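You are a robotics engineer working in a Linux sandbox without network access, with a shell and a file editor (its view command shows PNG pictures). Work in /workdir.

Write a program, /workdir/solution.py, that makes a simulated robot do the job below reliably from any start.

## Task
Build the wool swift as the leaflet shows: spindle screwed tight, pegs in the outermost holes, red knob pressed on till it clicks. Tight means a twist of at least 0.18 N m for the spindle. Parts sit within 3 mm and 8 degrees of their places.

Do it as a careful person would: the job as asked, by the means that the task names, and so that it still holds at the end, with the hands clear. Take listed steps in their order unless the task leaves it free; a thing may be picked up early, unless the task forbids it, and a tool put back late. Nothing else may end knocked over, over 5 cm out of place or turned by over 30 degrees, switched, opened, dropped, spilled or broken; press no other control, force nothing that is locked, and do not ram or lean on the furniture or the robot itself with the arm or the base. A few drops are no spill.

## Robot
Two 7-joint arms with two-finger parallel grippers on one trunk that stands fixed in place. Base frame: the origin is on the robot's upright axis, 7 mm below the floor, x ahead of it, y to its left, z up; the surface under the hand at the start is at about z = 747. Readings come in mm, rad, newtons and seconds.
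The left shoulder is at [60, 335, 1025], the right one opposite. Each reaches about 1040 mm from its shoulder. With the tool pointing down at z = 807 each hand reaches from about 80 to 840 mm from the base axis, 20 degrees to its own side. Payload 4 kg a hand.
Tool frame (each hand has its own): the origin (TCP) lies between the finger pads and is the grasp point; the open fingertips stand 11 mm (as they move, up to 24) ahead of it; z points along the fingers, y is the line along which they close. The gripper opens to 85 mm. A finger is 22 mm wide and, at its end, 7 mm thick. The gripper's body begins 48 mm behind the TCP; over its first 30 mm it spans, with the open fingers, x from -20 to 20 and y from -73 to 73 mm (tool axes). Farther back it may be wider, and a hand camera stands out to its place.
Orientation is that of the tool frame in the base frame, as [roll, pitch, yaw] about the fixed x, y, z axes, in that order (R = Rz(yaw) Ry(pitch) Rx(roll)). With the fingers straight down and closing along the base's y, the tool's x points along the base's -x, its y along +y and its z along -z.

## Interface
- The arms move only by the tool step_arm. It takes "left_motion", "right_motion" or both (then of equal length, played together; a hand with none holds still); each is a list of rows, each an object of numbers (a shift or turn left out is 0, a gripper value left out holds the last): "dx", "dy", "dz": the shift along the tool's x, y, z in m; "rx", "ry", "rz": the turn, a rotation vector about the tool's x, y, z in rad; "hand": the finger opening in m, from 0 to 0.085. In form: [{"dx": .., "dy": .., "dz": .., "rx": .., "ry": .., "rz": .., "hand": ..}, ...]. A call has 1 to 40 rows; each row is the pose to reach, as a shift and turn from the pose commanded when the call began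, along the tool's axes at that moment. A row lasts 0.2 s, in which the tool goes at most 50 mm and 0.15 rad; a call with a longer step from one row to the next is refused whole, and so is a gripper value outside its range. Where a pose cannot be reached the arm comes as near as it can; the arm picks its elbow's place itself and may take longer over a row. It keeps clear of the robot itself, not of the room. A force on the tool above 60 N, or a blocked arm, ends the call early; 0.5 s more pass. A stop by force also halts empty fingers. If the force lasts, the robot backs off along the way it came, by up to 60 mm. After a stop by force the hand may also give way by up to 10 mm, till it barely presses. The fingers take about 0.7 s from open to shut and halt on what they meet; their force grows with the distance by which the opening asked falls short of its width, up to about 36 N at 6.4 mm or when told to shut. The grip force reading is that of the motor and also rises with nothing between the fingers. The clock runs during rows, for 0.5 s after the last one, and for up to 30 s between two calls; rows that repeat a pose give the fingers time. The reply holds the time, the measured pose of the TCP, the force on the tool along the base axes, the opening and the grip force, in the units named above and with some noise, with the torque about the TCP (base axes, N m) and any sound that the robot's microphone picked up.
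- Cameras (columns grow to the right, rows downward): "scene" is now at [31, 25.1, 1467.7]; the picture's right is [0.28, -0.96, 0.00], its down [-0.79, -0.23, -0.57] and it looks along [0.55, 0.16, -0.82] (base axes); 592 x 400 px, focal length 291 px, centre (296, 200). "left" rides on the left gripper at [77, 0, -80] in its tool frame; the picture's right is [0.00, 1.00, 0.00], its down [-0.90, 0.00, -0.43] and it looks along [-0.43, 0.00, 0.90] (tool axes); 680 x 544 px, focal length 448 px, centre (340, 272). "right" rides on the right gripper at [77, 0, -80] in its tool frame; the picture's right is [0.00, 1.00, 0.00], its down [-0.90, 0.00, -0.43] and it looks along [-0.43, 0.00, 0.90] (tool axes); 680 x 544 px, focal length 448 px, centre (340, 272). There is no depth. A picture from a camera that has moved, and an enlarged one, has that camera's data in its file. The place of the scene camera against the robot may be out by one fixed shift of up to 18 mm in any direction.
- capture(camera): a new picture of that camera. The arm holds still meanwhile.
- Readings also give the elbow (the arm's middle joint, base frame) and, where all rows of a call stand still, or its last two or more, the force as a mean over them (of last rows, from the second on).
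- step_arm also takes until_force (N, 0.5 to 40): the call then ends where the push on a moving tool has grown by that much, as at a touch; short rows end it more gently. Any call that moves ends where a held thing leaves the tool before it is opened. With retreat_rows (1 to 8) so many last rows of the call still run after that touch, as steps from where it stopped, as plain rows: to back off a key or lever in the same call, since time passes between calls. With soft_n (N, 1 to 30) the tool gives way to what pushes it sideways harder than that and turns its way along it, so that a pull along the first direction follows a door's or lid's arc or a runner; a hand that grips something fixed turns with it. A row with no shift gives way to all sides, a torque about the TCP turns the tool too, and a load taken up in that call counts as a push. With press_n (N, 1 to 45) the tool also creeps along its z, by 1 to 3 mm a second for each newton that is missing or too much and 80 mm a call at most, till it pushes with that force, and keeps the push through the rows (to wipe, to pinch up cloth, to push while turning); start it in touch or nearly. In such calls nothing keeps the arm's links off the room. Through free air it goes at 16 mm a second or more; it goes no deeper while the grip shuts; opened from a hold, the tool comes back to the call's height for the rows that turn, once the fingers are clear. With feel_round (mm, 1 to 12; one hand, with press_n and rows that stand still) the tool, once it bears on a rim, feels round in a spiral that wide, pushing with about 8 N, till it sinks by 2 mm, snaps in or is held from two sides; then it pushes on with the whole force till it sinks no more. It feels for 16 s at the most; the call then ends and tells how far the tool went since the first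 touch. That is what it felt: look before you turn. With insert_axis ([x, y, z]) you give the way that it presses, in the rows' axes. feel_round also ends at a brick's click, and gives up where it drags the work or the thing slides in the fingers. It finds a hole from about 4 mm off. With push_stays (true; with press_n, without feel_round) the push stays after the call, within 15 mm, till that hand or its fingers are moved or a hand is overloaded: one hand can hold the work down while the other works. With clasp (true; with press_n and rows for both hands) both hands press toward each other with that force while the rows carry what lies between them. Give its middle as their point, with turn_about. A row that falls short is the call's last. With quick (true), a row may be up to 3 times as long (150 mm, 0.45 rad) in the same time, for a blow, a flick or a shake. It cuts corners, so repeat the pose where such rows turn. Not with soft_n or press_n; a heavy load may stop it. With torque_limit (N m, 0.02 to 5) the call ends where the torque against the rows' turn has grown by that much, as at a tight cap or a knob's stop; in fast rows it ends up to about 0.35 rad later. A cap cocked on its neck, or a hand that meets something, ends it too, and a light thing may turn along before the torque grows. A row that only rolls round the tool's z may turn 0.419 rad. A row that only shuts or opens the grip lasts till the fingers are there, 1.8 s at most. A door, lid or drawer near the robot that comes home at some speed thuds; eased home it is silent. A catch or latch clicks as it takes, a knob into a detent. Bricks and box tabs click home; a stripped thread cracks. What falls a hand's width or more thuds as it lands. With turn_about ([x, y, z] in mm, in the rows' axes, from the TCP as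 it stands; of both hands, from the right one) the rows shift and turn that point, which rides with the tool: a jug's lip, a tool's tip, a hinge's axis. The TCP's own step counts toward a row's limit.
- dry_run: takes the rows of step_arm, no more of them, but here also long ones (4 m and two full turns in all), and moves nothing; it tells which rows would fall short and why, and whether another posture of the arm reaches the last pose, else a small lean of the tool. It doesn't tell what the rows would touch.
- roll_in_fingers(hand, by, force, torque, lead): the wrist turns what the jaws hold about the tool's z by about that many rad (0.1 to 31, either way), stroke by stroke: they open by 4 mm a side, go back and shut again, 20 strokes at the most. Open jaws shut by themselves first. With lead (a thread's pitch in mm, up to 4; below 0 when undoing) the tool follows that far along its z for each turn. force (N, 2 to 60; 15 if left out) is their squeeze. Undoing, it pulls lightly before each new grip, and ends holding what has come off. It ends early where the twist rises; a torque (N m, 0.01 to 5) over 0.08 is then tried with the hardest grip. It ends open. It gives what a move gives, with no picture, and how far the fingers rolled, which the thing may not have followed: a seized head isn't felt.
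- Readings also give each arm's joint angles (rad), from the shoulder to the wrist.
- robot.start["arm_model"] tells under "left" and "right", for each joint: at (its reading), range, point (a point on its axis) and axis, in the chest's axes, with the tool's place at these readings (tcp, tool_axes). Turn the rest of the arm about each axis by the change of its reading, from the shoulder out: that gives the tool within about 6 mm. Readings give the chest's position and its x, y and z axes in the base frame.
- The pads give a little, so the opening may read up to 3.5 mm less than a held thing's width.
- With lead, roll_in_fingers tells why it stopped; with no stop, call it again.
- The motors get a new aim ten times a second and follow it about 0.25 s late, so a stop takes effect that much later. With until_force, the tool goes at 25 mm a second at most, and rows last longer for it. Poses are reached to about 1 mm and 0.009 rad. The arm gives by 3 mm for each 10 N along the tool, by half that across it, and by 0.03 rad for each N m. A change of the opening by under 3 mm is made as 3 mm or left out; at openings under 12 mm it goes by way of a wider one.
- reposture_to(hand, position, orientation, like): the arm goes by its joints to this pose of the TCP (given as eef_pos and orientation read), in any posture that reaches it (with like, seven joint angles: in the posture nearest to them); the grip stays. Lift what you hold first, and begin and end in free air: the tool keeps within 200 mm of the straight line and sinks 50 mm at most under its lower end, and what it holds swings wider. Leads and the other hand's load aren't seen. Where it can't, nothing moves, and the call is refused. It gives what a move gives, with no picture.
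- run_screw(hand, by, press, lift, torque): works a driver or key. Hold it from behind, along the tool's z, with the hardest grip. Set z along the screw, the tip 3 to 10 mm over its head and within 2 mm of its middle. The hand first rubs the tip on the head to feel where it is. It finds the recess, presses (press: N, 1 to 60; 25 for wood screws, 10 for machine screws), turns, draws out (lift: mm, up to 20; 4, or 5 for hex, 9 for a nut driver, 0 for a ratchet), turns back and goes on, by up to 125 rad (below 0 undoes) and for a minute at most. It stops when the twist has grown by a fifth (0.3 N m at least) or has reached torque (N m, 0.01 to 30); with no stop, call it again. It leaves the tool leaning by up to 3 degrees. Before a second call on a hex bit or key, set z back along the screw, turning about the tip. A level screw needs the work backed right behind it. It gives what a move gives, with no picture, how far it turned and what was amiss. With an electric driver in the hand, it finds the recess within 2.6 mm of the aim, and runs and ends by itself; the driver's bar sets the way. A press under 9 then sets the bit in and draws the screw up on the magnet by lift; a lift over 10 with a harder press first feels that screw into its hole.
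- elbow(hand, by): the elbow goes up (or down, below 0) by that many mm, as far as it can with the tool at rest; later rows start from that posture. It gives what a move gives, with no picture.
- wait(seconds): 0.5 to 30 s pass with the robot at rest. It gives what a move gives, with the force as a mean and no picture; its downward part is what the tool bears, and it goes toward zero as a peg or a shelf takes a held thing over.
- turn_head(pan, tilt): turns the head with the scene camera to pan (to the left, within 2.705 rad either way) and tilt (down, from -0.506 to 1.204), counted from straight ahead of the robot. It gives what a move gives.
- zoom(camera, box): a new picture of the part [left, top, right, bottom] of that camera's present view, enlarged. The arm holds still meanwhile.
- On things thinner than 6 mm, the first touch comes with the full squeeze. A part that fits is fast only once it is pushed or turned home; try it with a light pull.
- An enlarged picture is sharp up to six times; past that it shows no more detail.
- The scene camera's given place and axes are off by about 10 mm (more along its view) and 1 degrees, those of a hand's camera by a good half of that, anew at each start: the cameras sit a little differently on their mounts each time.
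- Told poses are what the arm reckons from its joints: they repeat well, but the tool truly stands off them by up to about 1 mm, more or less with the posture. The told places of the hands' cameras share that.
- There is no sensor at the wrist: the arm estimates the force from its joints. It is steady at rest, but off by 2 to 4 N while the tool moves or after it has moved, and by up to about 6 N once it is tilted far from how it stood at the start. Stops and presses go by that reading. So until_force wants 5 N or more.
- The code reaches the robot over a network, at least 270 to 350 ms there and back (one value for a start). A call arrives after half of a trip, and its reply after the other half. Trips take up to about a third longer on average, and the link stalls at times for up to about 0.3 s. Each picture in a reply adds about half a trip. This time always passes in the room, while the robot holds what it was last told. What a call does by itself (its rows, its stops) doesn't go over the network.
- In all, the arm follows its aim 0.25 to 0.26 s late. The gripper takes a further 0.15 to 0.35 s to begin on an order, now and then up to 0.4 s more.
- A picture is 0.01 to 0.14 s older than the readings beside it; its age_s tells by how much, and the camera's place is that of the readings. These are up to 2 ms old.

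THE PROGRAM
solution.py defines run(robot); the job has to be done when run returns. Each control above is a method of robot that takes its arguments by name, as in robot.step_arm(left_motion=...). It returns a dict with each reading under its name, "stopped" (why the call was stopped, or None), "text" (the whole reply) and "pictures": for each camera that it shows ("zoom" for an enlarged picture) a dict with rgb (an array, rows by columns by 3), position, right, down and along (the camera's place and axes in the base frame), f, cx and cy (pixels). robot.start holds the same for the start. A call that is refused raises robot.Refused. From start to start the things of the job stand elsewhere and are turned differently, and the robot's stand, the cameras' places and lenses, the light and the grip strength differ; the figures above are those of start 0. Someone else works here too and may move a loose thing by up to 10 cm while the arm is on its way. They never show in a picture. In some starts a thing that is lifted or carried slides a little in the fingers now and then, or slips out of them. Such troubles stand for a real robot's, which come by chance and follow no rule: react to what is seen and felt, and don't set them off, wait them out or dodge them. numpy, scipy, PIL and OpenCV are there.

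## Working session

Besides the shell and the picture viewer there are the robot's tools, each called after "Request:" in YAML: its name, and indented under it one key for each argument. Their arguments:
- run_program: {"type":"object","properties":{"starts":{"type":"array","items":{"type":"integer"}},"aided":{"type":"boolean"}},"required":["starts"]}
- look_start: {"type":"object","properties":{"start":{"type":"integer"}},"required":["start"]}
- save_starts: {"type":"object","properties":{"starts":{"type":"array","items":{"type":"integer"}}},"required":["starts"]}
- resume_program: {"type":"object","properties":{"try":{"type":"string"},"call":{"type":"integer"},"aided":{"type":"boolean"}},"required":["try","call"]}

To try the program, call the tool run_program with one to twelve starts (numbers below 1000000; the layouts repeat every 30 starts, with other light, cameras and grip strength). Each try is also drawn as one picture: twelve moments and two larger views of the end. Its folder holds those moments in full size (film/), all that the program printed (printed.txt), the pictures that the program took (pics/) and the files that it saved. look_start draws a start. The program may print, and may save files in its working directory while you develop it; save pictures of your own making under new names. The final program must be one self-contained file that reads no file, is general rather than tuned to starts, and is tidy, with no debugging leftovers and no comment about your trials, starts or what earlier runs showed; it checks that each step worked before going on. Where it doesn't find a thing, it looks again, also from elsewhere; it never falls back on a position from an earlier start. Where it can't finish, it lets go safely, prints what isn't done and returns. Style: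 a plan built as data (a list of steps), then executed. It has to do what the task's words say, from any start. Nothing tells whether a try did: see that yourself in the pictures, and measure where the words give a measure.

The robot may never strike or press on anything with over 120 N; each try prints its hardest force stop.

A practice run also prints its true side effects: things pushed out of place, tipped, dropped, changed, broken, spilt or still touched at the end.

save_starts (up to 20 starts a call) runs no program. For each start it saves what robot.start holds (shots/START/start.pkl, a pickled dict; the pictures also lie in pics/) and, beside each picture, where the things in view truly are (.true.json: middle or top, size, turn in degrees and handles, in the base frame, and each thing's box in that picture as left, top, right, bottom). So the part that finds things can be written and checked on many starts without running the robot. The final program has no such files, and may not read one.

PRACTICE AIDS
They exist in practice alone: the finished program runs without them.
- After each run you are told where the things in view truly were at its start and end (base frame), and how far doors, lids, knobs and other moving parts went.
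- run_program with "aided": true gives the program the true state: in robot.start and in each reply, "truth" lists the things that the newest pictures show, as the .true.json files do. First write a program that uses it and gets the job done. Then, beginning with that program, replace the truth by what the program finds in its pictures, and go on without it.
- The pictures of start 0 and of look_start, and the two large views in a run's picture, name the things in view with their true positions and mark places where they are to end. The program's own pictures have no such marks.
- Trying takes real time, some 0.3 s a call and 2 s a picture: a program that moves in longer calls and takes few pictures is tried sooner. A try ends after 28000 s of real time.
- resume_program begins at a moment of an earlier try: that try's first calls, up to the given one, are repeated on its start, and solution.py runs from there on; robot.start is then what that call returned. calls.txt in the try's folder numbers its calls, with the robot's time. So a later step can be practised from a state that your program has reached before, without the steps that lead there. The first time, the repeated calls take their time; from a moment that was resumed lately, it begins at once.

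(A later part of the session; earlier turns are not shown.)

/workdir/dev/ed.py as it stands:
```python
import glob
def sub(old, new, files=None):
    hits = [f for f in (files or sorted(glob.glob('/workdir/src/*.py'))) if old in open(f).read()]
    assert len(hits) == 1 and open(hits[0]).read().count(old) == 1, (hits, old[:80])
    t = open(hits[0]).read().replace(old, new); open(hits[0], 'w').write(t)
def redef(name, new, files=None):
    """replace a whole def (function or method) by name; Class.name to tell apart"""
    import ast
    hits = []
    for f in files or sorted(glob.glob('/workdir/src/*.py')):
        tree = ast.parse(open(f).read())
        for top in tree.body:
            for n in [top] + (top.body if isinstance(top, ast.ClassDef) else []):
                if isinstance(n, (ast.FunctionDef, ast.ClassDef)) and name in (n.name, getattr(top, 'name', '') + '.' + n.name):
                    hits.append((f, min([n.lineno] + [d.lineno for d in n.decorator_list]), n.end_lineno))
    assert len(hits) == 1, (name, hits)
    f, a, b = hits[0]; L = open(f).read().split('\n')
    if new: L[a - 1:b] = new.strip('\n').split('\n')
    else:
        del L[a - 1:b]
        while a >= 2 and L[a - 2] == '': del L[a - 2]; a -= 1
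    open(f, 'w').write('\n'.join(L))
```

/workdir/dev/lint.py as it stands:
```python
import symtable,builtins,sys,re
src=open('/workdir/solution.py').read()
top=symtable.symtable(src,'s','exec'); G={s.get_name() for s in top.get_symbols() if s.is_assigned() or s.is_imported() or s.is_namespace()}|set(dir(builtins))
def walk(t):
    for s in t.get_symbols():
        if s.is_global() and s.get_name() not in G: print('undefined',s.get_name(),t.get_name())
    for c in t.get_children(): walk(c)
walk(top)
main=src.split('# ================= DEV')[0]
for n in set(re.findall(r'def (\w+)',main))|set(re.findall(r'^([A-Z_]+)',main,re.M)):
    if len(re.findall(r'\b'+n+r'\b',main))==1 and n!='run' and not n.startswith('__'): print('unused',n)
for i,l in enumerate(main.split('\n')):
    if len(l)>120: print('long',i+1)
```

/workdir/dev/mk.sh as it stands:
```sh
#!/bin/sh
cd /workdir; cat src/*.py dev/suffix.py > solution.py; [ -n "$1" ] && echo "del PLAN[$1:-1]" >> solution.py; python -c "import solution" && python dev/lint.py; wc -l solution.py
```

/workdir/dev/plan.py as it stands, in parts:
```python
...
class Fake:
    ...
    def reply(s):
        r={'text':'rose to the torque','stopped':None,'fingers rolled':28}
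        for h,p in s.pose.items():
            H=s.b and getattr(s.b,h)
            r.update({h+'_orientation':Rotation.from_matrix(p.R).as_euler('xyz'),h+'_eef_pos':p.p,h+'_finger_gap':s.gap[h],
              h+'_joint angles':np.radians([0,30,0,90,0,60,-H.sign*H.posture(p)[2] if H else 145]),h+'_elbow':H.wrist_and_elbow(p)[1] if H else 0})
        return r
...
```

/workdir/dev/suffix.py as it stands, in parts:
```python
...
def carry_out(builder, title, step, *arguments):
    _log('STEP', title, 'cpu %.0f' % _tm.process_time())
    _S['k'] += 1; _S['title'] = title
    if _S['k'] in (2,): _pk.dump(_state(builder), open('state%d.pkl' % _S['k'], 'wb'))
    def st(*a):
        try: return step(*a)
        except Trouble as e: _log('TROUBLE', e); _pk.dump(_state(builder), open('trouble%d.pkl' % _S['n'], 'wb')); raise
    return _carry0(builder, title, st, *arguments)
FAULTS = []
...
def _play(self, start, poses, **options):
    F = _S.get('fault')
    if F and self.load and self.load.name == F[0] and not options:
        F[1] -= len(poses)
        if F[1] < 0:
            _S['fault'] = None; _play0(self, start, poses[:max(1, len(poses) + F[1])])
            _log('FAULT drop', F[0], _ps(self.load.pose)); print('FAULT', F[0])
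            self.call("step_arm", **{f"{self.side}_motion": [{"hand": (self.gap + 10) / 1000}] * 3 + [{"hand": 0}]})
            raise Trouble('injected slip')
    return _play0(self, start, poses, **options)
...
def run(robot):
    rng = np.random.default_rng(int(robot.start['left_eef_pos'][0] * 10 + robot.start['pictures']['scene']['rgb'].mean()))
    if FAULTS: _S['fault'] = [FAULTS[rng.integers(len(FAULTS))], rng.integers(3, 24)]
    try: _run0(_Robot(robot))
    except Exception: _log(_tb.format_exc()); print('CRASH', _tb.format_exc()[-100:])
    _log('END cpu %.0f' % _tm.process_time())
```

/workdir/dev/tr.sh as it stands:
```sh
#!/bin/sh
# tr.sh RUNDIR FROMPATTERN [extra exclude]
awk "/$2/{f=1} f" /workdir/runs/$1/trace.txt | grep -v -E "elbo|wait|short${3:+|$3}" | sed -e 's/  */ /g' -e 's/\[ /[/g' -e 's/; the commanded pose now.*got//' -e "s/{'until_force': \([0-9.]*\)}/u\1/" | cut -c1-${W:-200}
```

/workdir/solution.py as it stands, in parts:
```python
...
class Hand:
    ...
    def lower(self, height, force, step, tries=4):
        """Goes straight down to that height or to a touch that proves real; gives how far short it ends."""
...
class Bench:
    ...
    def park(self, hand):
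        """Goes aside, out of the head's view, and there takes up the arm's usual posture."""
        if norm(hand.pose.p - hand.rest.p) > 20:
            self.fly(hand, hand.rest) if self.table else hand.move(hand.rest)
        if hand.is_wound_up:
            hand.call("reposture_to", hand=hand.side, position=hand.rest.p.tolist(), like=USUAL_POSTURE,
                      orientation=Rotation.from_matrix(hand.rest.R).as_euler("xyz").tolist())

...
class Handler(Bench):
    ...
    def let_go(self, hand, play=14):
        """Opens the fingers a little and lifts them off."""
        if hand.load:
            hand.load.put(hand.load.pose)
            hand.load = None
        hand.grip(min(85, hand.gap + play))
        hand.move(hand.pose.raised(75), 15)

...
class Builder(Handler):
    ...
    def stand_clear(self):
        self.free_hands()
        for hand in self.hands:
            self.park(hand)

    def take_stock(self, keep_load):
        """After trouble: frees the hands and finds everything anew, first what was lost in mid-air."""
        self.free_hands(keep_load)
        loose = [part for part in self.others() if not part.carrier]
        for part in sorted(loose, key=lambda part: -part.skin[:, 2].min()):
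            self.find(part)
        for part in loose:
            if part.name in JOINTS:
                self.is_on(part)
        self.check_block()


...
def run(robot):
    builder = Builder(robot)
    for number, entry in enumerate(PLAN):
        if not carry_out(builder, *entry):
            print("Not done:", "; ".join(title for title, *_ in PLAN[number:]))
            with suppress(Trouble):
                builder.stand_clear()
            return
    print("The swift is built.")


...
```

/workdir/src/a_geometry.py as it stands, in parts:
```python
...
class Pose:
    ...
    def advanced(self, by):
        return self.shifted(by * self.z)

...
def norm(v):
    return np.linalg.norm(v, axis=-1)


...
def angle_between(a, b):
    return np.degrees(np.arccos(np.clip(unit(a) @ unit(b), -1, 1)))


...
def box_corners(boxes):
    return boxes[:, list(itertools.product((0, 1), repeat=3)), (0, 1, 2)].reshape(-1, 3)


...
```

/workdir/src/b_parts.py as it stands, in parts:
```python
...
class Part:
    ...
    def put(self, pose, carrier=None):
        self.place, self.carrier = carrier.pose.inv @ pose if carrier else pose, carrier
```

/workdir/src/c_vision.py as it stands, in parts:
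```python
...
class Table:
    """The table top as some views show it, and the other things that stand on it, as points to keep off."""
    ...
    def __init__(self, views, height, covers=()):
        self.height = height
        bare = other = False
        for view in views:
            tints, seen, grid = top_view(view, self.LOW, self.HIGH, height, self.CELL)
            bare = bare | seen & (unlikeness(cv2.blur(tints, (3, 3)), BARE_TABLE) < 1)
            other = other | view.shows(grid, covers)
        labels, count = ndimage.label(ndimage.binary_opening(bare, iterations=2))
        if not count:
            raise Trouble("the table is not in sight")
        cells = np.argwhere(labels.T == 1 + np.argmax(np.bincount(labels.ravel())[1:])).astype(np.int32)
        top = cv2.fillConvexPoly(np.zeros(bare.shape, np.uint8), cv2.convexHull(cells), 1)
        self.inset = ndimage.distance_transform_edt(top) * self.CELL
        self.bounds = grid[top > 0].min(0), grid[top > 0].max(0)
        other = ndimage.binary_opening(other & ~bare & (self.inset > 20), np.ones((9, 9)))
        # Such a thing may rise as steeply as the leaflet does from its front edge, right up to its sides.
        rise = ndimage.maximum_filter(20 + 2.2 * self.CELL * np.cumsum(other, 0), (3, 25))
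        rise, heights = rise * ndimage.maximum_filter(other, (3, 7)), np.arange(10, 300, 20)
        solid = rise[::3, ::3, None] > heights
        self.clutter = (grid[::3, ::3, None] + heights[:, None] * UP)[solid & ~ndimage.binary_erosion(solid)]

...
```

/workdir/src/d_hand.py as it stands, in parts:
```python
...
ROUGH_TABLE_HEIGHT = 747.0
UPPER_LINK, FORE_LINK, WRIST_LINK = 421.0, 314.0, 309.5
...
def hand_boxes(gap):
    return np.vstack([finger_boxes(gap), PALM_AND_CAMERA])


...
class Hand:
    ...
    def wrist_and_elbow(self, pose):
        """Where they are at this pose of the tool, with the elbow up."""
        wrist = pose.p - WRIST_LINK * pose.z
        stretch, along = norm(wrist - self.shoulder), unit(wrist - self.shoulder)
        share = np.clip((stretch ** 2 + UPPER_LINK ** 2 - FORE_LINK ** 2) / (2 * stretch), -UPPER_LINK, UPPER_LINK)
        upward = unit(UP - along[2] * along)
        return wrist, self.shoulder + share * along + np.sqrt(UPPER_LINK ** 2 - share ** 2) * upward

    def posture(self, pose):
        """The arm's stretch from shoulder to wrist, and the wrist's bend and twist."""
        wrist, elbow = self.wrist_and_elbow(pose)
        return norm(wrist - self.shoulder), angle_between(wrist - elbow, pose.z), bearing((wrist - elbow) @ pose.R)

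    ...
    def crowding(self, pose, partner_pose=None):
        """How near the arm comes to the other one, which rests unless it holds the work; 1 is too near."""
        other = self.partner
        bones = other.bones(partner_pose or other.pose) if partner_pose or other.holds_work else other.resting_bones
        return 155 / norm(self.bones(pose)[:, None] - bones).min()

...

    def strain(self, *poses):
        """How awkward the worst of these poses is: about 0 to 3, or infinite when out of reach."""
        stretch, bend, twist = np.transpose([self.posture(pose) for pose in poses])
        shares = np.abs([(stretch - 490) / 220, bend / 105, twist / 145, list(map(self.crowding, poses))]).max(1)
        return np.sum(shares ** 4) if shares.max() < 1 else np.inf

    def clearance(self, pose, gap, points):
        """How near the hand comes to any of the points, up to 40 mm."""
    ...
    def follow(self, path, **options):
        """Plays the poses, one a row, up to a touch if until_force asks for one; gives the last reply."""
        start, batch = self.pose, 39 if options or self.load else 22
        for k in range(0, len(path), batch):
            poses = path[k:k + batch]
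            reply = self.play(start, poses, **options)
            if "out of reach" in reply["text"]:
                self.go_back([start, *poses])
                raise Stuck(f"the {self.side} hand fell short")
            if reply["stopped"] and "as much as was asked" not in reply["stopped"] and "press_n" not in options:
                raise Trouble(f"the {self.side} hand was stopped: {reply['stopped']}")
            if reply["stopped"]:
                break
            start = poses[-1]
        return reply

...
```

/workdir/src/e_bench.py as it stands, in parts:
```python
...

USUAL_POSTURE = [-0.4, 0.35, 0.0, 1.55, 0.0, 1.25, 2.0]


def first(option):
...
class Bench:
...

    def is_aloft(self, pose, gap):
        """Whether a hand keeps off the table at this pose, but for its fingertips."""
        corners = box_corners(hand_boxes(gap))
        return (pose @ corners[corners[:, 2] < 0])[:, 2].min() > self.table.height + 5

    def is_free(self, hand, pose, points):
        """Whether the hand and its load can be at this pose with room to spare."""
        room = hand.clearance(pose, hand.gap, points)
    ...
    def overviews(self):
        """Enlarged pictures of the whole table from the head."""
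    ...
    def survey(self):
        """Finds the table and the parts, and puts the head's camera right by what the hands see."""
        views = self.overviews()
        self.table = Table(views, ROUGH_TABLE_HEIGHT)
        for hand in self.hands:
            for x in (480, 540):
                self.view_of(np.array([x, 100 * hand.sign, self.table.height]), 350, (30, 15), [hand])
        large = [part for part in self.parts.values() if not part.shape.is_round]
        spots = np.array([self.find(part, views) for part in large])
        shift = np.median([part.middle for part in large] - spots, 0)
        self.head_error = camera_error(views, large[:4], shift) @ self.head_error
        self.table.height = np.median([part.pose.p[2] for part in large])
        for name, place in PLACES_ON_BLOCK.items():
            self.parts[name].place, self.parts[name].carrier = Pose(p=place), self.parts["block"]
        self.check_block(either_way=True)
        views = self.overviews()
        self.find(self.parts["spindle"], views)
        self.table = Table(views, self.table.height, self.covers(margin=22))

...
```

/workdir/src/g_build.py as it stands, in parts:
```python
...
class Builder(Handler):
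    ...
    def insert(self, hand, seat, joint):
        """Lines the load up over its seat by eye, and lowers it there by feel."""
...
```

```bash
cd /workdir && cat > tmp/e.py <<'E'
import sys; sys.path.insert(0,'dev')
from ed import *
redef('Hand.reaches', '''
    def cramping(self, pose):
        """How near the wrist comes to the trunk, and the upper arm to upright, where the elbow swings out wildly."""
        wrist, elbow = self.wrist_and_elbow(pose)
        return 165 / norm(wrist[:2]), angle_between(elbow - self.shoulder, (wrist - self.shoulder) * (1, 1, 0)) / 82

    def reaches(self, pose):
        stretch, bend, _ = self.posture(pose)
        return 258 < stretch < 720 and bend < 110 and self.crowding(pose) < 1.05 and max(self.cramping(pose)) < 1.08
''')
redef('Hand.strain', '''
    def strain(self, *poses):
        """How awkward the worst of these poses is: about 0 to 3, or infinite when out of reach."""
        shares = np.abs([((stretch - 490) / 220, bend / 105, twist / 145, self.crowding(pose), *self.cramping(pose))
                         for pose in poses for stretch, bend, twist in [self.posture(pose)]]).max(0)
        return np.sum(shares ** 4) if shares.max() < 1 else np.inf
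''')
redef('Bench.is_aloft', '''
    def is_aloft(self, pose, gap):
        """Whether a hand at this pose keeps off the wall and, but for its fingertips, off the table."""
        corners, wrist = box_corners(hand_boxes(gap)), pose.advanced(-WRIST_LINK).p
        return ((pose @ corners[corners[:, 2] < 0])[:, 2].min() > self.table.height + 5
                and wrist[1] < max(np.interp(wrist[0], *self.table.left_edge) + WALL_ROOM, self.left.rest.p[1] + 20))
''')
sub('''USUAL_POSTURE = [-0.4, 0.35, 0.0, 1.55, 0.0, 1.25, 2.0]
''','''USUAL_POSTURE = [-0.4, 0.35, 0.0, 1.55, 0.0, 1.25, 2.0]
WALL_ROOM = 105.0       # how far the wrist may pass the table's left edge, beside which there is a wall
''')
sub('''        self.bounds = grid[top > 0].min(0), grid[top > 0].max(0)
''','''        self.bounds = grid[top > 0].min(0), grid[top > 0].max(0)
        whole = np.flatnonzero(top.sum(1) > 0.95 * top.sum(1).max())
        self.left_edge = grid[whole, -1 - top[whole, ::-1].argmax(1), :2].T
''')
sub('''        views = self.overviews()
        self.table = Table(views, ROUGH_TABLE_HEIGHT)
''','''        views = self.overviews()
        self.table = Table(views, ROUGH_TABLE_HEIGHT)
        for part in self.parts.values():
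            part.put(None)
''')
sub('''            if "out of reach" in reply["text"]:
''','''            if "out of reach" in reply["text"] or "near the robot" in reply["text"]:
''')
E
python tmp/e.py && sed -i 's/^    return _carry0(builder, title, st, \*arguments)/    if step is Builder.survey: Builder.survey = st\n    return _carry0(builder, title, st, *arguments)/' dev/suffix.py && sh dev/mk.sh && grep -h -o -E "the arm was blocked[^;]*" runs/*/trace.txt | sort | uniq -c; grep -l "leant" runs/*/trace.txt; export OMP_NUM_THREADS=1 OPENBLAS_NUM_THREADS=1; timeout 570 python dev/plan.py
```

```text
1772 solution.py
      2 the arm was blocked
      2 the arm was blocked (arm near the robot's body)
runs/036_start58/trace.txt
0 site [440. 180.] h0 cpu 29 t 573 relay spindle leanl45
1 site [575.  60.] h120 cpu 33 t 632 relay foot relay spindle leanl54
2 site [455.  45.] h75 cpu 28 t 570 relay foot leanr70
3 site [440. -15.] h0 cpu 25 t 561 leanl45
4 site [485.  15.] h-15 cpu 27 t 617 relay foot leanr54
5 site [470.  30.] h-15 cpu 27 t 589 relay spindle leanl45
6 site [455.  45.] h45 cpu 29 t 592 relay spindle leanl54
7 site [440.  75.] h-15 cpu 25 t 551 leanr45
8 site [455. -15.] h45 cpu 24 t 552 leanl45
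9 site [545.  45.] h45 cpu 28 t 635 relay foot relay spindle leanl45
10 site [380. 180.] h150 cpu 26 t 523 leanl54
11 site [485.  15.] h165 cpu 26 t 548 leanl45
12 site [380. 165.] h-45 cpu 26 t 550 leanr54
13 site [455. -30.] h45 cpu 29 t 571 relay spindle leanl54
14 site [485.  30.] h-165 cpu 25 t 571 leanl54
15 site [425. -15.] h60 cpu 27 t 596 relay spindle leanl45
16 site [530.  60.] h135 cpu 29 t 567 relay foot leanr70 via:spindle
17 site [470.  30.] h105 cpu 29 t 588 relay spindle leanl45
18 site [425.  45.] h90 cpu 25 t 552 leanr45
19 site [530.  30.] h-45 cpu 30 t 591 relay spindle leanl54
20 site [395.  60.] h15 cpu 28 t 631 relay spindle leanl45
21 site [410. -30.] h15 cpu 28 t 630 relay spindle leanr45 via:peg 1
22 site [470.  75.] h-30 cpu 25 t 559 leanl45
23 site [470.  45.] h-30 cpu 27 t 601 relay spindle leanl45
24 site [455.  90.] h150 cpu 25 t 557 leanl54
25 site [470.  30.] h-120 cpu 31 t 616 relay foot relay spindle leanl54
26 site [410. 180.] h75 cpu 24 t 535 leanr70
27 site [395. 150.] h165 cpu 28 t 605 relay foot leanr45
28 site [440.  45.] h75 cpu 24 t 556 leanl45
29 site [410.  30.] h60 cpu 31 t 613 relay foot relay spindle leanr45
```

```bash
cd /workdir && for f in $(grep -l "left the tool" runs/*/trace.txt); do echo "== $f"; grep -E "picked|left the tool| pick " $f | grep -v TROUBLE | grep -B2 "left the tool" | sed -e 's/  */ /g' -e 's/\[ /[/g' -e 's/: the held thing.*//' | cut -c1-150 | grep -v '^--'; done
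```

```text
== runs/021_start13/trace.txt
45 89 pick base
57 119 picked left [489.6 157.9 794. ] h-102.2 t0.5 twist -50/-79
58 121 step l [454.5, 144.4, 797.1] F [0.3, 1.8, 0.7] g 0.0 ['stopped in row 5 (left hand)
== runs/023_start13/trace.txt
62 120 pick base
72 150 step l [488.1, 157.0, 793.4] F [0.0, 1.4, -1.5] g 0.0 ['stopped in row 5 (left hand)
== runs/024_start13/trace.txt
68 134 pick base
79 166 picked left [490. 158.8 794.4] h-102.6 t0.5 twist -82/-81
80 169 step l [414.4, 113.9, 799.2] F [0.6, 1.6, -0.9] g 0.0 ['stopped in row 11 (left hand)
== runs/025_start13/trace.txt
111 231 pick base
120 255 picked right [382.4 114.2 793.8] h77.9 t0.1 twist 21/23
121 258 step r [414.5, 95.2, 799.3] F [0.8, 0.1, 1.1] g 0.0 ['stopped in row 8 (right hand)
== runs/027_start9/trace.txt
128 272 picked right [689.3 -107.2 797.9] h63.7 t0.8 twist 41/45
135 284 pick spindle
146 310 step l [497.5, -115.9, 795.2] F [1.3, 0.4, 1.4] g 25.5 ['stopped in row 5 (left hand)
== runs/033_start21/trace.txt
73 175 pick base
86 216 step r [419.4, -108.8, 802.6] F [-0.6, -1.0, 0.3] g 19.5 ['stopped in row 5 (right hand)
110 260 pick base
118 286 step r [418.9, -110.5, 802.3] F [1.6, -0.7, -0.5] g 0.0 ['stopped in row 5 (right hand)
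== runs/034_start3/trace.txt
210 612 pick lower arm
219 634 picked left [423.6 288.5 806.9] h-2.2 t0.1 twist 7/5
220 637 step l [446.8, 243.1, 884.4] F [-1.5, 0.3, -2.0] g 0.0 ['stopped in row 4 (left hand)
== runs/034_start9/trace.txt
303 856 pick knob
318 891 picked right [643. -376.5 813.7] h-85.3 t0.1 twist -78/-81
319 894 step r [573.6, -151.0, 909.5] F [-1.1, -1.8, -0.2] g 0.0 ['heard: thud', 'stopped in row 11 (right hand)
== runs/035_start10/trace.txt
127 306 pick foot
136 327 picked left [516. 230.1 789.9] h26.1 t0.4 twist 30/40
137 330 step l [472.0, 141.9, 898.4] F [1.6, -1.3, 0.0] g 0.0 ['stopped in row 7 (left hand)
== runs/035_start17/trace.txt
72 158 pick base
82 186 picked right [562.1 -112.1 804.3] h-25.6 t0.3 twist -51/-49
83 190 step r [499.8, -4.8, 808.0] F [-0.8, -0.2, 0.3] g 0.0 ['stopped in row 19 (right hand)
128 279 pick foot
137 297 picked left [369.7 81.7 803. ] h-77.8 t0.2 twist -50/-38
138 299 step l [421.5, 21.6, 825.5] F [-0.6, 0.3, -1.3] g 0.0 ['stopped in row 6 (left hand)
== runs/035_start18/trace.txt
204 582 pick lower arm
216 610 picked left [489.1 266.7 795.9] h-5.2 t0.3 twist 5/4
217 612 step l [442.0, 172.7, 836.5] F [0.3, 1.6, -1.4] g 0.0 ['stopped in row 5 (left hand)
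```

```bash
cd /workdir && cat > tmp/e.py <<'E'
import sys; sys.path.insert(0,'dev')
from ed import *
sub('''    def take_stock(self, keep_load):''','''    def give_up(self):
        """Stands clear as best it can; a load that cannot be laid aside is lowered where it is."""
        with suppress(Trouble):
            return self.stand_clear()
        for hand in self.hands:
            with suppress(Trouble):
                if hand.load:
                    hand.lower(hand.pose.p[2] + self.table.height - hand.load.skin[:, 2].min(), 8, 3)
            with suppress(Trouble):
                if hand.is_shut:
                    self.let_go(hand)
                self.park(hand)

    def take_stock(self, keep_load):''')
sub('''            with suppress(Trouble):
                builder.stand_clear()
            return
''','''            builder.give_up()
            return
''')
E
python tmp/e.py && sed -i "s/self.load.name == F\[0\]/self.load.name.startswith(F[0])/; s/\[FAULTS\[rng.integers(len(FAULTS))\], rng.integers(3, 24)\]/[FAULTS[rng.integers(len(FAULTS))], rng.integers(4, 26)]/" dev/suffix.py && sh dev/mk.sh && echo "FAULTS[:] = ['washer','knob','peg 1','peg 3']" >> solution.py
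```

```text
1784 solution.py
```

Request:
run_program:
  starts: [28,27,21,7,16,19]
  aided: true

```text
start 28: the program ran to its end; ended at 3232 s after 1384 calls; force stops 0; side effects: none; picture: runs/037_start28/film.png
truly, at the start (base frame, mm): swift base middle [500.0, 30.0, 747.0], turned 116.0 degrees; cross foot middle [322.0, 38.0, 747.0], turned 66.0 degrees; thick washer middle [438.0, -341.0, 763.0], turned 175.0 degrees; swift arm middle [503.0, 253.0, 746.0], turned 180.0 degrees; swift arm middle [455.0, 348.0, 746.0], turned -4.0 degrees; skein peg middle [364.0, -269.0, 800.0], turned 175.0 degrees; skein peg middle [414.0, -274.0, 800.0], turned 175.0 degrees; skein peg middle [463.0, -278.0, 800.0], turned 175.0 degrees; skein peg middle [513.0, -283.0, 800.0], turned 175.0 degrees; spindle middle [420.0, -171.0, 757.0], turned -98.0 degrees; red knob middle [504.0, -347.0, 769.0], turned -95.0 degrees; wool ball middle [787.0, -585.0, 768.0], turned -129.0 degrees; drilled block middle [435.0, -311.0, 751.0], turned -95.0 degrees; wool ball middle [824.0, -484.0, 768.0], turned -179.0 degrees; leaflet middle [790.0, -46.0, 871.0], turned -94.0 degrees
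truly, at the end (base frame, mm): swift base middle [439.0, 46.0, 747.0], turned 75.0 degrees; cross foot middle [439.0, 46.0, 747.0], turned -14.0 degrees; swift arm middle [438.0, 47.0, 813.0], turned -151.0 degrees; swift arm middle [439.0, 47.0, 813.0], turned -60.0 degrees; skein peg middle [442.0, -203.0, 794.0], turned 177.0 degrees; skein peg middle [414.0, -274.0, 800.0], turned 175.0 degrees; skein peg middle [463.0, -279.0, 800.0], turned 175.0 degrees; skein peg middle [513.0, -283.0, 800.0], turned 175.0 degrees; spindle middle [439.0, 46.0, 788.0], turned 166.0 degrees; red knob middle [439.0, 46.0, 833.0], turned 14.0 degrees; drilled block middle [435.0, -311.0, 751.0], turned -95.0 degrees; wool ball middle [787.0, -585.0, 768.0], turned -129.0 degrees; wool ball middle [824.0, -484.0, 768.0], turned -179.0 degrees
FAULT peg 1
push peg 1 into an outermost hole: injected slip
push peg 1 into an outermost hole: the peg 2 is nowhere to be seen
push peg 1 into an outermost hole: the peg 2 is nowhere to be seen
push peg 1 into an outermost hole: the peg 2 is nowhere to be seen
push peg 1 into an outermost hole: the peg 2 is nowhere to be seen
push peg 1 into an outermost hole: the peg 2 is nowhere to be seen
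push peg 1 into an outermost hole: the peg 2 is nowhere to be seen
push peg 1 into an outermost hole: the peg 2 is nowhere to be seen
Not done: push peg 1 into an outermost hole; push peg 2 into an outermost hole; push peg 3 into an outermost hole; push peg 4 into an outermost hole; press the knob on again if it has popped off; stand clear

start 27: the program ran to its end; ended at 1179 s after 429 calls; force stops 0; side effects: none; picture: runs/037_start27/film.png
truly, at the start (base frame, mm): swift base middle [505.0, 19.0, 758.0], turned 155.0 degrees; cross foot middle [553.0, 161.0, 758.0], turned 1.0 degrees; thick washer middle [536.0, -205.0, 774.0], turned 137.0 degrees; swift arm middle [548.0, 337.0, 757.0], turned -9.0 degrees; swift arm middle [562.0, 453.0, 757.0], turned -12.0 degrees; skein peg middle [522.0, -102.0, 811.0], turned 137.0 degrees; skein peg middle [559.0, -137.0, 811.0], turned 137.0 degrees; skein peg middle [595.0, -171.0, 811.0], turned 137.0 degrees; skein peg middle [632.0, -205.0, 811.0], turned 137.0 degrees; spindle middle [490.0, -356.0, 768.0], turned 24.0 degrees; red knob middle [586.0, -250.0, 780.0], turned -133.0 degrees; drilled block middle [553.0, -179.0, 762.0], turned -133.0 degrees; wool ball middle [822.0, -406.0, 779.0], turned 176.0 degrees; wool ball middle [775.0, -504.0, 779.0], turned -134.0 degrees
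truly, at the end (base frame, mm): swift base middle [394.0, 149.0, 758.0], turned -45.0 degrees; cross foot middle [394.0, 149.0, 758.0], turned 45.0 degrees; thick washer middle [393.0, 149.0, 812.0], turned -77.0 degrees; swift arm middle [394.0, 148.0, 824.0], turned 30.0 degrees; swift arm middle [394.0, 148.0, 824.0], turned -61.0 degrees; skein peg middle [522.0, -102.0, 811.0], turned 137.0 degrees; skein peg middle [559.0, -137.0, 811.0], turned 137.0 degrees; skein peg middle [595.0, -171.0, 811.0], turned 137.0 degrees; skein peg middle [632.0, -205.0, 811.0], turned 137.0 degrees; spindle middle [394.0, 149.0, 799.0], turned 27.0 degrees; red knob middle [373.0, 158.0, 843.0], turned -48.0 degrees; wool ball middle [775.0, -504.0, 779.0], turned -134.0 degrees; drilled block middle [553.0, -179.0, 762.0], turned -133.0 degrees; wool ball middle [822.0, -406.0, 779.0], turned 176.0 degrees
FAULT knob
press the knob on till it clicks: injected slip
press the knob on till it clicks: the seat of the knob is not where it was
press the knob on till it clicks: there is no way to put the knob down
press the knob on till it clicks: the seat of the knob is not where it was
press the knob on till it clicks: there is no way to put the knob down
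press the knob on till it clicks: the seat of the knob is not where it was
press the knob on till it clicks: there is no way to put the knob down
press the knob on till it clicks: the seat of the knob is not where it was
Not done: press the knob on till it clicks; push peg 1 into an outermost hole; push peg 2 into an outermost hole; push peg 3 into an outermost hole; push peg 4 into an outermost hole; press the knob on again if it has popped off; stand clear

start 21: the program ran to its end; ended at 1126 s after 426 calls; force stops 0; side effects: none; picture: runs/037_start21/film.png
truly, at the start (base frame, mm): swift base middle [438.0, -80.0, 754.0], turned -123.0 degrees; cross foot middle [436.0, 100.0, 754.0], turned -10.0 degrees; thick washer middle [402.0, -437.0, 770.0], turned -151.0 degrees; swift arm middle [590.0, 167.0, 753.0], turned -11.0 degrees; swift arm middle [616.0, 264.0, 753.0], turned 2.0 degrees; skein peg middle [301.0, -418.0, 807.0], turned -151.0 degrees; skein peg middle [344.0, -394.0, 807.0], turned -151.0 degrees; skein peg middle [388.0, -370.0, 807.0], turned -151.0 degrees; skein peg middle [432.0, -346.0, 807.0], turned -151.0 degrees; spindle middle [377.0, -249.0, 764.0], turned 97.0 degrees; red knob middle [461.0, -405.0, 776.0], turned -61.0 degrees; drilled block middle [383.0, -413.0, 758.0], turned -61.0 degrees
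truly, at the end (base frame, mm): swift base middle [487.0, -31.0, 754.0], turned -16.0 degrees; cross foot middle [487.0, -31.0, 754.0], turned 75.0 degrees; thick washer middle [487.0, -31.0, 807.0], turned -77.0 degrees; swift arm middle [488.0, -32.0, 820.0], turned -61.0 degrees; swift arm middle [487.0, -32.0, 820.0], turned -150.0 degrees; skein peg middle [287.0, -467.0, 769.0], turned 91.0 degrees; skein peg middle [344.0, -394.0, 807.0], turned -151.0 degrees; skein peg middle [388.0, -370.0, 807.0], turned -151.0 degrees; skein peg middle [432.0, -346.0, 807.0], turned -151.0 degrees; spindle middle [487.0, -31.0, 795.0], turned 10.0 degrees; red knob middle [487.0, -31.0, 840.0], turned 14.0 degrees; drilled block middle [383.0, -413.0, 758.0], turned -61.0 degrees
lay the base where there is room: the left hand was stopped: stopped in row 5 (left hand): the held thing left the tool; the commanded pose is now the measured one
cross the upper arm over it: the left hand was stopped: stopped in row 6 (left hand): the held thing left the tool; the commanded pose is now the measured one
cross the upper arm over it: the left hand was stopped: stopped in row 8 (left hand): the held thing left the tool; the commanded pose is now the measured one
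FAULT peg 1
push peg 1 into an outermost hole: injected slip
push peg 1 into an outermost hole: there is no free way for the right hand
push peg 1 into an outermost hole: there is no free way for the right hand
push peg 1 into an outermost hole: there is no free way for the right hand
push peg 1 into an outermost hole: there is no free way for the right hand
push peg 1 into an outermost hole: there is no free way for the right hand
push peg 1 into an outermost hole: there is no free way for the right hand
push peg 1 into an outermost hole: there is no free way for the right hand
Not done: push peg 1 into an outermost hole; push peg 2 into an outermost hole; push peg 3 into an outermost hole; push peg 4 into an outermost hole; press the knob on again if it has popped off; stand clear

start 7: the program ran to its end; ended at 2633 s after 1169 calls; force stops 0; side effects: none; picture: runs/037_start7/film.png
truly, at the start (base frame, mm): swift base middle [516.0, 101.0, 758.0], turned -46.0 degrees; cross foot middle [408.0, 258.0, 758.0], turned 175.0 degrees; thick washer middle [525.0, -275.0, 774.0], turned -167.0 degrees; swift arm middle [452.0, 393.0, 757.0], turned -176.0 degrees; swift arm middle [544.0, 506.0, 757.0], turned 3.0 degrees; skein peg middle [432.0, -230.0, 811.0], turned -167.0 degrees; skein peg middle [481.0, -219.0, 811.0], turned -167.0 degrees; skein peg middle [530.0, -208.0, 811.0], turned -167.0 degrees; skein peg middle [579.0, -197.0, 811.0], turned -167.0 degrees; spindle middle [297.0, -357.0, 768.0], turned 44.0 degrees; red knob middle [590.0, -261.0, 780.0], turned -77.0 degrees; drilled block middle [513.0, -247.0, 762.0], turned -77.0 degrees; leaflet middle [787.0, 150.0, 882.0], turned -86.0 degrees; wool ball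 middle [820.0, -311.0, 779.0], turned -178.0 degrees; wool ball middle [784.0, -412.0, 779.0], turned -128.0 degrees
truly, at the end (base frame, mm): swift base middle [440.0, 74.0, 758.0], turned -16.0 degrees; cross foot middle [440.0, 74.0, 758.0], turned -105.0 degrees; thick washer middle [532.0, -272.0, 779.0], turned -172.0 degrees; swift arm middle [452.0, 393.0, 757.0], turned -176.0 degrees; swift arm middle [544.0, 506.0, 757.0], turned 3.0 degrees; skein peg middle [432.0, -230.0, 811.0], turned -167.0 degrees; skein peg middle [481.0, -219.0, 811.0], turned -167.0 degrees; skein peg middle [530.0, -208.0, 811.0], turned -167.0 degrees; skein peg middle [579.0, -197.0, 811.0], turned -167.0 degrees; spindle middle [440.0, 74.0, 799.0], turned -120.0 degrees; red knob middle [590.0, -261.0, 780.0], turned -77.0 degrees; drilled block middle [513.0, -247.0, 762.0], turned -77.0 degrees; wool ball middle [784.0, -412.0, 779.0], turned -128.0 degrees
screw the spindle in tight: the spindle is not where it was
FAULT washer
put the washer on: injected slip
put the washer on: the washer is nowhere to be seen
put the washer on: the washer is nowhere to be seen
put the washer on: the washer is nowhere to be seen
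put the washer on: the washer is nowhere to be seen
put the washer on: the washer is nowhere to be seen
put the washer on: the washer is nowhere to be seen
put the washer on: the washer is nowhere to be seen
Not done: put the washer on; put the lower arm on; cross the upper arm over it; press the knob on till it clicks; push peg 1 into an outermost hole; push peg 2 into an outermost hole; push peg 3 into an outermost hole; push peg 4 into an outermost hole; press the knob on again if it has popped off; stand clear

start 16: the program ran to its end; ended at 1366 s after 551 calls; force stops 0; side effects: none; picture: runs/037_start16/film.png
truly, at the start (base frame, mm): swift base middle [580.0, 192.0, 741.0], turned -177.0 degrees; cross foot middle [577.0, 62.0, 741.0], turned 158.0 degrees; thick washer middle [580.0, -291.0, 757.0], turned -179.0 degrees; swift arm middle [633.0, 249.0, 740.0], turned -1.0 degrees; swift arm middle [733.0, 329.0, 740.0], turned 1.0 degrees; skein peg middle [498.0, -228.0, 794.0], turned -179.0 degrees; skein peg middle [548.0, -227.0, 794.0], turned -179.0 degrees; skein peg middle [598.0, -226.0, 794.0], turned -179.0 degrees; skein peg middle [648.0, -225.0, 794.0], turned -179.0 degrees; spindle middle [653.0, -366.0, 751.0], turned 90.0 degrees; red knob middle [647.0, -290.0, 763.0], turned -89.0 degrees; drilled block middle [574.0, -261.0, 745.0], turned -89.0 degrees
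truly, at the end (base frame, mm): swift base middle [529.0, 58.0, 741.0], turned -135.0 degrees; cross foot middle [529.0, 58.0, 741.0], turned 135.0 degrees; thick washer middle [529.0, 58.0, 795.0], turned -59.0 degrees; swift arm middle [529.0, 58.0, 807.0], turned 0.0 degrees; swift arm middle [529.0, 58.0, 807.0], turned 90.0 degrees; skein peg middle [739.0, 58.0, 857.0], turned -134.0 degrees; skein peg middle [530.0, 268.0, 857.0], turned 15.0 degrees; skein peg middle [319.0, 58.0, 857.0], turned 76.0 degrees; skein peg middle [528.0, -152.0, 857.0], turned 180.0 degrees; spindle middle [529.0, 58.0, 782.0], turned -161.0 degrees; red knob middle [529.0, 58.0, 827.0], turned 30.0 degrees; drilled block middle [574.0, -262.0, 745.0], turned -89.0 degrees
screw the spindle in tight: the right fingers did not close on the part
FAULT washer
put the washer on: injected slip
The swift is built.

start 19: the program ran to its end; ended at 1770 s after 726 calls; force stops 0; side effects: none; picture: runs/037_start19/film.png
truly, at the start (base frame, mm): swift base middle [546.0, -41.0, 755.0], turned -89.0 degrees; cross foot middle [690.0, 432.0, 755.0], turned -174.0 degrees; thick washer middle [606.0, -343.0, 770.0], turned -170.0 degrees; swift arm middle [668.0, 248.0, 754.0], turned 7.0 degrees; swift arm middle [738.0, 345.0, 754.0], turned -2.0 degrees; skein peg middle [515.0, -294.0, 808.0], turned -170.0 degrees; skein peg middle [564.0, -285.0, 808.0], turned -170.0 degrees; skein peg middle [614.0, -276.0, 808.0], turned -170.0 degrees; skein peg middle [663.0, -267.0, 808.0], turned -170.0 degrees; spindle middle [740.0, -100.0, 764.0], turned 59.0 degrees; red knob middle [672.0, -331.0, 777.0], turned -80.0 degrees; drilled block middle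 [595.0, -315.0, 759.0], turned -80.0 degrees
truly, at the end (base frame, mm): swift base middle [529.0, 49.0, 755.0], turned -136.0 degrees; cross foot middle [529.0, 49.0, 755.0], turned 133.0 degrees; thick washer middle [529.0, 48.0, 808.0], turned -63.0 degrees; swift arm middle [529.0, 49.0, 821.0], turned 1.0 degrees; swift arm middle [530.0, 49.0, 821.0], turned 89.0 degrees; skein peg middle [739.0, 51.0, 871.0], turned -104.0 degrees; skein peg middle [531.0, 259.0, 871.0], turned -14.0 degrees; skein peg middle [319.0, 47.0, 871.0], turned 76.0 degrees; skein peg middle [528.0, -161.0, 871.0], turned -180.0 degrees; spindle middle [529.0, 49.0, 795.0], turned -168.0 degrees; red knob middle [529.0, 49.0, 841.0], turned 58.0 degrees; drilled block middle [596.0, -317.0, 759.0], turned -79.0 degrees
cross the foot over the base: the foot is not seen in its place
cross the foot over the base: the foot is not seen in its place
screw the spindle in tight: the seat of the spindle is not where it was
screw the spindle in tight: the seat of the spindle is not where it was
cross the upper arm over it: the upper arm is not where it was
cross the upper arm over it: the upper arm is not where it was
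cross the upper arm over it: the upper arm is not where it was
cross the upper arm over it: the upper arm is not where it was
FAULT knob
press the knob on till it clicks: injected slip
The swift is built.
```

```bash
cd /workdir && cat dev/show.py; for r in 28 7; do W=140 dev/tr.sh 037_start$r FAULT "turn r| see " | head -14; echo; done; for r in 27 21; do W=140 dev/tr.sh 037_start$r FAULT "turn r" | head -28; echo; done
```

```text
"""show.py RUN:CALL:NAME ... : draws the recorded fit (pose) of these checks"""
exec(open('/workdir/dev/lib.py').read())
ims=[]
for a in sys.argv[1:]:
    run,n,name,*opt=a.split(':')
    r=[r for r in records(run) if r['n']==int(n) and r['name'].startswith(name)][0]
    v=mkview(r); ims.append(label(draw(v,KIT[r['name']],P(r['guess' if opt else 'pose']),CC(r['covers']),k=0.9),a+' %.2f'%r['support']))
tile(ims,min(3,len(ims)))
309 844 FAULT drop peg 1 [441.7 -201.9 829. ] h-92.6 t0.6
310 847 TROUBLE injected slip
323 873 examine peg 1 [442. -201.7 759.7] True [441.5 -201.9 741.6] h-92.6 t1.3 ERR [0.1 2.2 3.6] yaw 177 tilt 0
331 894 examine block [435.3 -310.1 759.7] True [435.9 -310.5 741.2] h85.1 t2.4 ERR [0.8 0.1 0.2] yaw -95 tilt 0
334 901 examine base [438.5 45.8 759.7] True [439. 48.5 739.7] h75.1 t0.0 ERR [0. 2.5 1.7] yaw 75 tilt 0
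345 921 examine peg 2 [458.2 -346.4 759.7] False ERR [-4.8 -67.4 1.7] yaw 175 tilt 0
360 947 examine peg 2 [553. -308.1 748.7] False ERR [-4.8 -67.4 1.7] yaw 175 tilt 0
365 963 examine peg 2 [752.6 63.6 748.7] False ERR [-4.8 -67.4 1.7] yaw 175 tilt 0
378 1001 examine peg 2 [797. -562.2 748.7] False ERR [-4.8 -67.4 1.7] yaw 175 tilt 0
387 1024 examine peg 2 [350. -500. 739.7] False ERR [-4.8 -67.4 1.7] yaw 175 tilt 0
396 1042 examine peg 2 [550. -500. 739.7] False ERR [-4.8 -67.4 1.7] yaw 175 tilt 0
402 1054 examine peg 2 [750. -500. 739.7] False ERR [-4.8 -67.4 1.7] yaw 175 tilt 0
409 1069 examine peg 2 [350. -280. 739.7] False ERR [-4.8 -67.4 1.7] yaw 175 tilt 0
416 1084 examine peg 2 [550. -280. 739.7] False ERR [-4.8 -67.4 1.7] yaw 175 tilt 0

214 607 FAULT drop washer [525.1 -274.9 827.1] h-77.0 t0.1
215 610 TROUBLE injected slip
230 638 examine washer [525. -275.2 769.6] False ERR [-7. -3.2 51.9] yaw -172 tilt 14
245 662 examine washer [704.4 290.2 754.1] False ERR [-7. -3.2 51.9] yaw -172 tilt 14
252 677 examine washer [350. -500. 749.6] False ERR [-7. -3.2 51.9] yaw -172 tilt 14
256 685 examine washer [550. -500. 749.6] False ERR [-7. -3.2 51.9] yaw -172 tilt 14
262 696 examine washer [750. -500. 749.6] False ERR [-7. -3.2 51.9] yaw -172 tilt 14
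268 710 examine washer [350. -280. 749.6] False ERR [-7. -3.2 51.9] yaw -172 tilt 14
276 726 examine washer [550. -280. 749.6] False ERR [-7. -3.2 51.9] yaw -172 tilt 14
280 733 examine washer [750. -280. 749.6] False ERR [-7. -3.2 51.9] yaw -172 tilt 14
286 746 examine washer [350. -60. 749.6] False ERR [-7. -3.2 51.9] yaw -172 tilt 14
291 758 examine washer [550. -60. 749.6] False ERR [-7. -3.2 51.9] yaw -172 tilt 14
297 768 examine washer [750. -60. 749.6] False ERR [-7. -3.2 51.9] yaw -172 tilt 14
306 786 examine washer [350. 160. 749.6] False ERR [-7. -3.2 51.9] yaw -172 tilt 14

324 908 FAULT drop knob [547.8 -180.6 880.6] h-107.5 t0.1
325 910 step r [547.7, -180.9, 908.0] F [0.9, -2.8, -0.6] g 0.0 ['heard: thud']
325 910 TROUBLE injected slip
335 926 examine knob [547.7 -180.9 769.7] True [546.5 -180.7 773.3] h-107.6 t0.3 ERR [-1.5 0.2 4.3] yaw -111 tilt 0
337 930 see block ok 1.00 [552.4 -180.2 749.7] h-132.9 t0.0 d [0.1 -0.1 0. ] [0. 0. 0.] ERR [-0.6 -1.2 -2.3]
337 930 examine block [552.3 -180.1 769.7] True [552.4 -180.2 749.7] h-132.9 t0.0 ERR [-0.6 -1.2 -2.3] yaw -133 tilt 0
340 938 see base ok 0.99 [393.6 148.8 749.7] h-44.6 t0.0 d [-0.4 -1.5 0.6] [0. 0. 0.] ERR [-0.4 -0.2 0.7]
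340 938 examine base [394.1 150.3 769.7] True [393.6 148.8 749.7] h-44.6 t0.0 ERR [-0.4 -0.2 0.7] yaw -45 tilt 0
342 942 see block ok 1.00 [553.2 -179.7 749.7] h-132.9 t0.0 d [0.7 0.5 -0. ] [0. 0. 0.] ERR [0.2 -0.7 -2.3]
342 942 see peg 1 ok 0.88 [521.3 -103.8 755.7] h-132.9 t0.8 d [-0.1 0. 0. ] [0.2 0.5 -0. ] ERR [0. -1.7 0.7]
342 942 see peg 2 ok 0.86 [557.9 -137.9 755.7] h-132.9 t0.5 d [-0.1 -0. 0. ] [0. 0.5 -0. ] ERR [-0.8 -0.4 0.7]
342 942 see peg 3 ok 0.90 [594.6 -171.9 755.7] h-132.9 t0.3 d [0. -0. 0.] [-0. -0.1 0. ] ERR [-0.5 -0.6 0.7]
342 942 see peg 4 ok 0.84 [631.3 -205.9 755.7] h-132.9 t0.9 d [0. 0. 0.] [-0. -0.1 0. ] ERR [-0.9 -0.1 0.7]
342 942 pick knob
346 953 see knob ok 1.00 [546.4 -183.1 773.3] h-107.6 t0.3 d [-0.1 -2.3 -0. ] [0. 0. 0.] ERR [-1.6 -2.1 4.3]
350 962 step r [544.1, -188.0, 799.5] F [-1.0, -0.5, 1.6] g 44.1 u8 
352 965 step r [542.8, -188.2, 800.7] F [-1.0, -0.3, -0.7] g 21.9 
353 967 picked right [542.3 -188.3 830.6] h-122.6 t20.7 twist -84/-100
353 967 insert knob
355 976 see knob HELD FAIL 0.50 [373.1 160.1 859.3] h-44.6 t0.2 d [-1.7 -0. 5.1] [0. -8.5 -0. ] ERR [0.1 -1. 0.3]
355 976 see lower arm ok 0.99 [393.7 147.9 816.7] h-149.8 t0.1 d [0. -0.9 -0. ] [-0.2 0.3 -0.3] ERR [-0.3 -0.1 0.7]
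355 976 see upper arm FAIL 0.38 [391.7 151. 816.4] h120.1 t1.5 d [-2. 3.1 -0.2] [-1.3 -0.7 0. ] ERR [-2.4 3.2 0.4]
355 976 TROUBLE the seat of the knob is not where it was
367 1007 see block ok 1.00 [553.5 -180.7 749.7] h-133.0 t0.0 d [0.3 -1. 0. ] [0. 0. -0.1] ERR [0.5 -1.7 -2.3]
367 1007 examine block [553.2 -179.7 769.7] True [553.5 -180.7 749.7] h-133.0 t0.0 ERR [0.5 -1.7 -2.3] yaw -133 tilt 0
369 1011 see base ok 1.00 [393. 147. 749.7] h-44.7 t0.0 d [-0.7 -0.9 0. ] [0. 0. -0.1] ERR [-1. -2. 0.7]
369 1011 examine base [393.7 147.9 769.7] True [393. 147. 749.7] h-44.7 t0.0 ERR [-1. -2. 0.7] yaw -45 tilt 0
371 1014 see block ok 1.00 [553.9 -180.9 749.7] h-132.9 t0.0 d [0.4 -0.1 -0. ] [0. 0. 0.] ERR [0.9 -1.9 -2.3]

404 1087 FAULT drop peg 1 [338.1 -423.7 865.4] h-67.2 t0.4
405 1089 step r [338.0, -423.9, 933.7] F [2.5, -3.7, 0.7] g 0.0 ['heard: thud']
405 1089 TROUBLE injected slip
426 1126 END cpu 95
```

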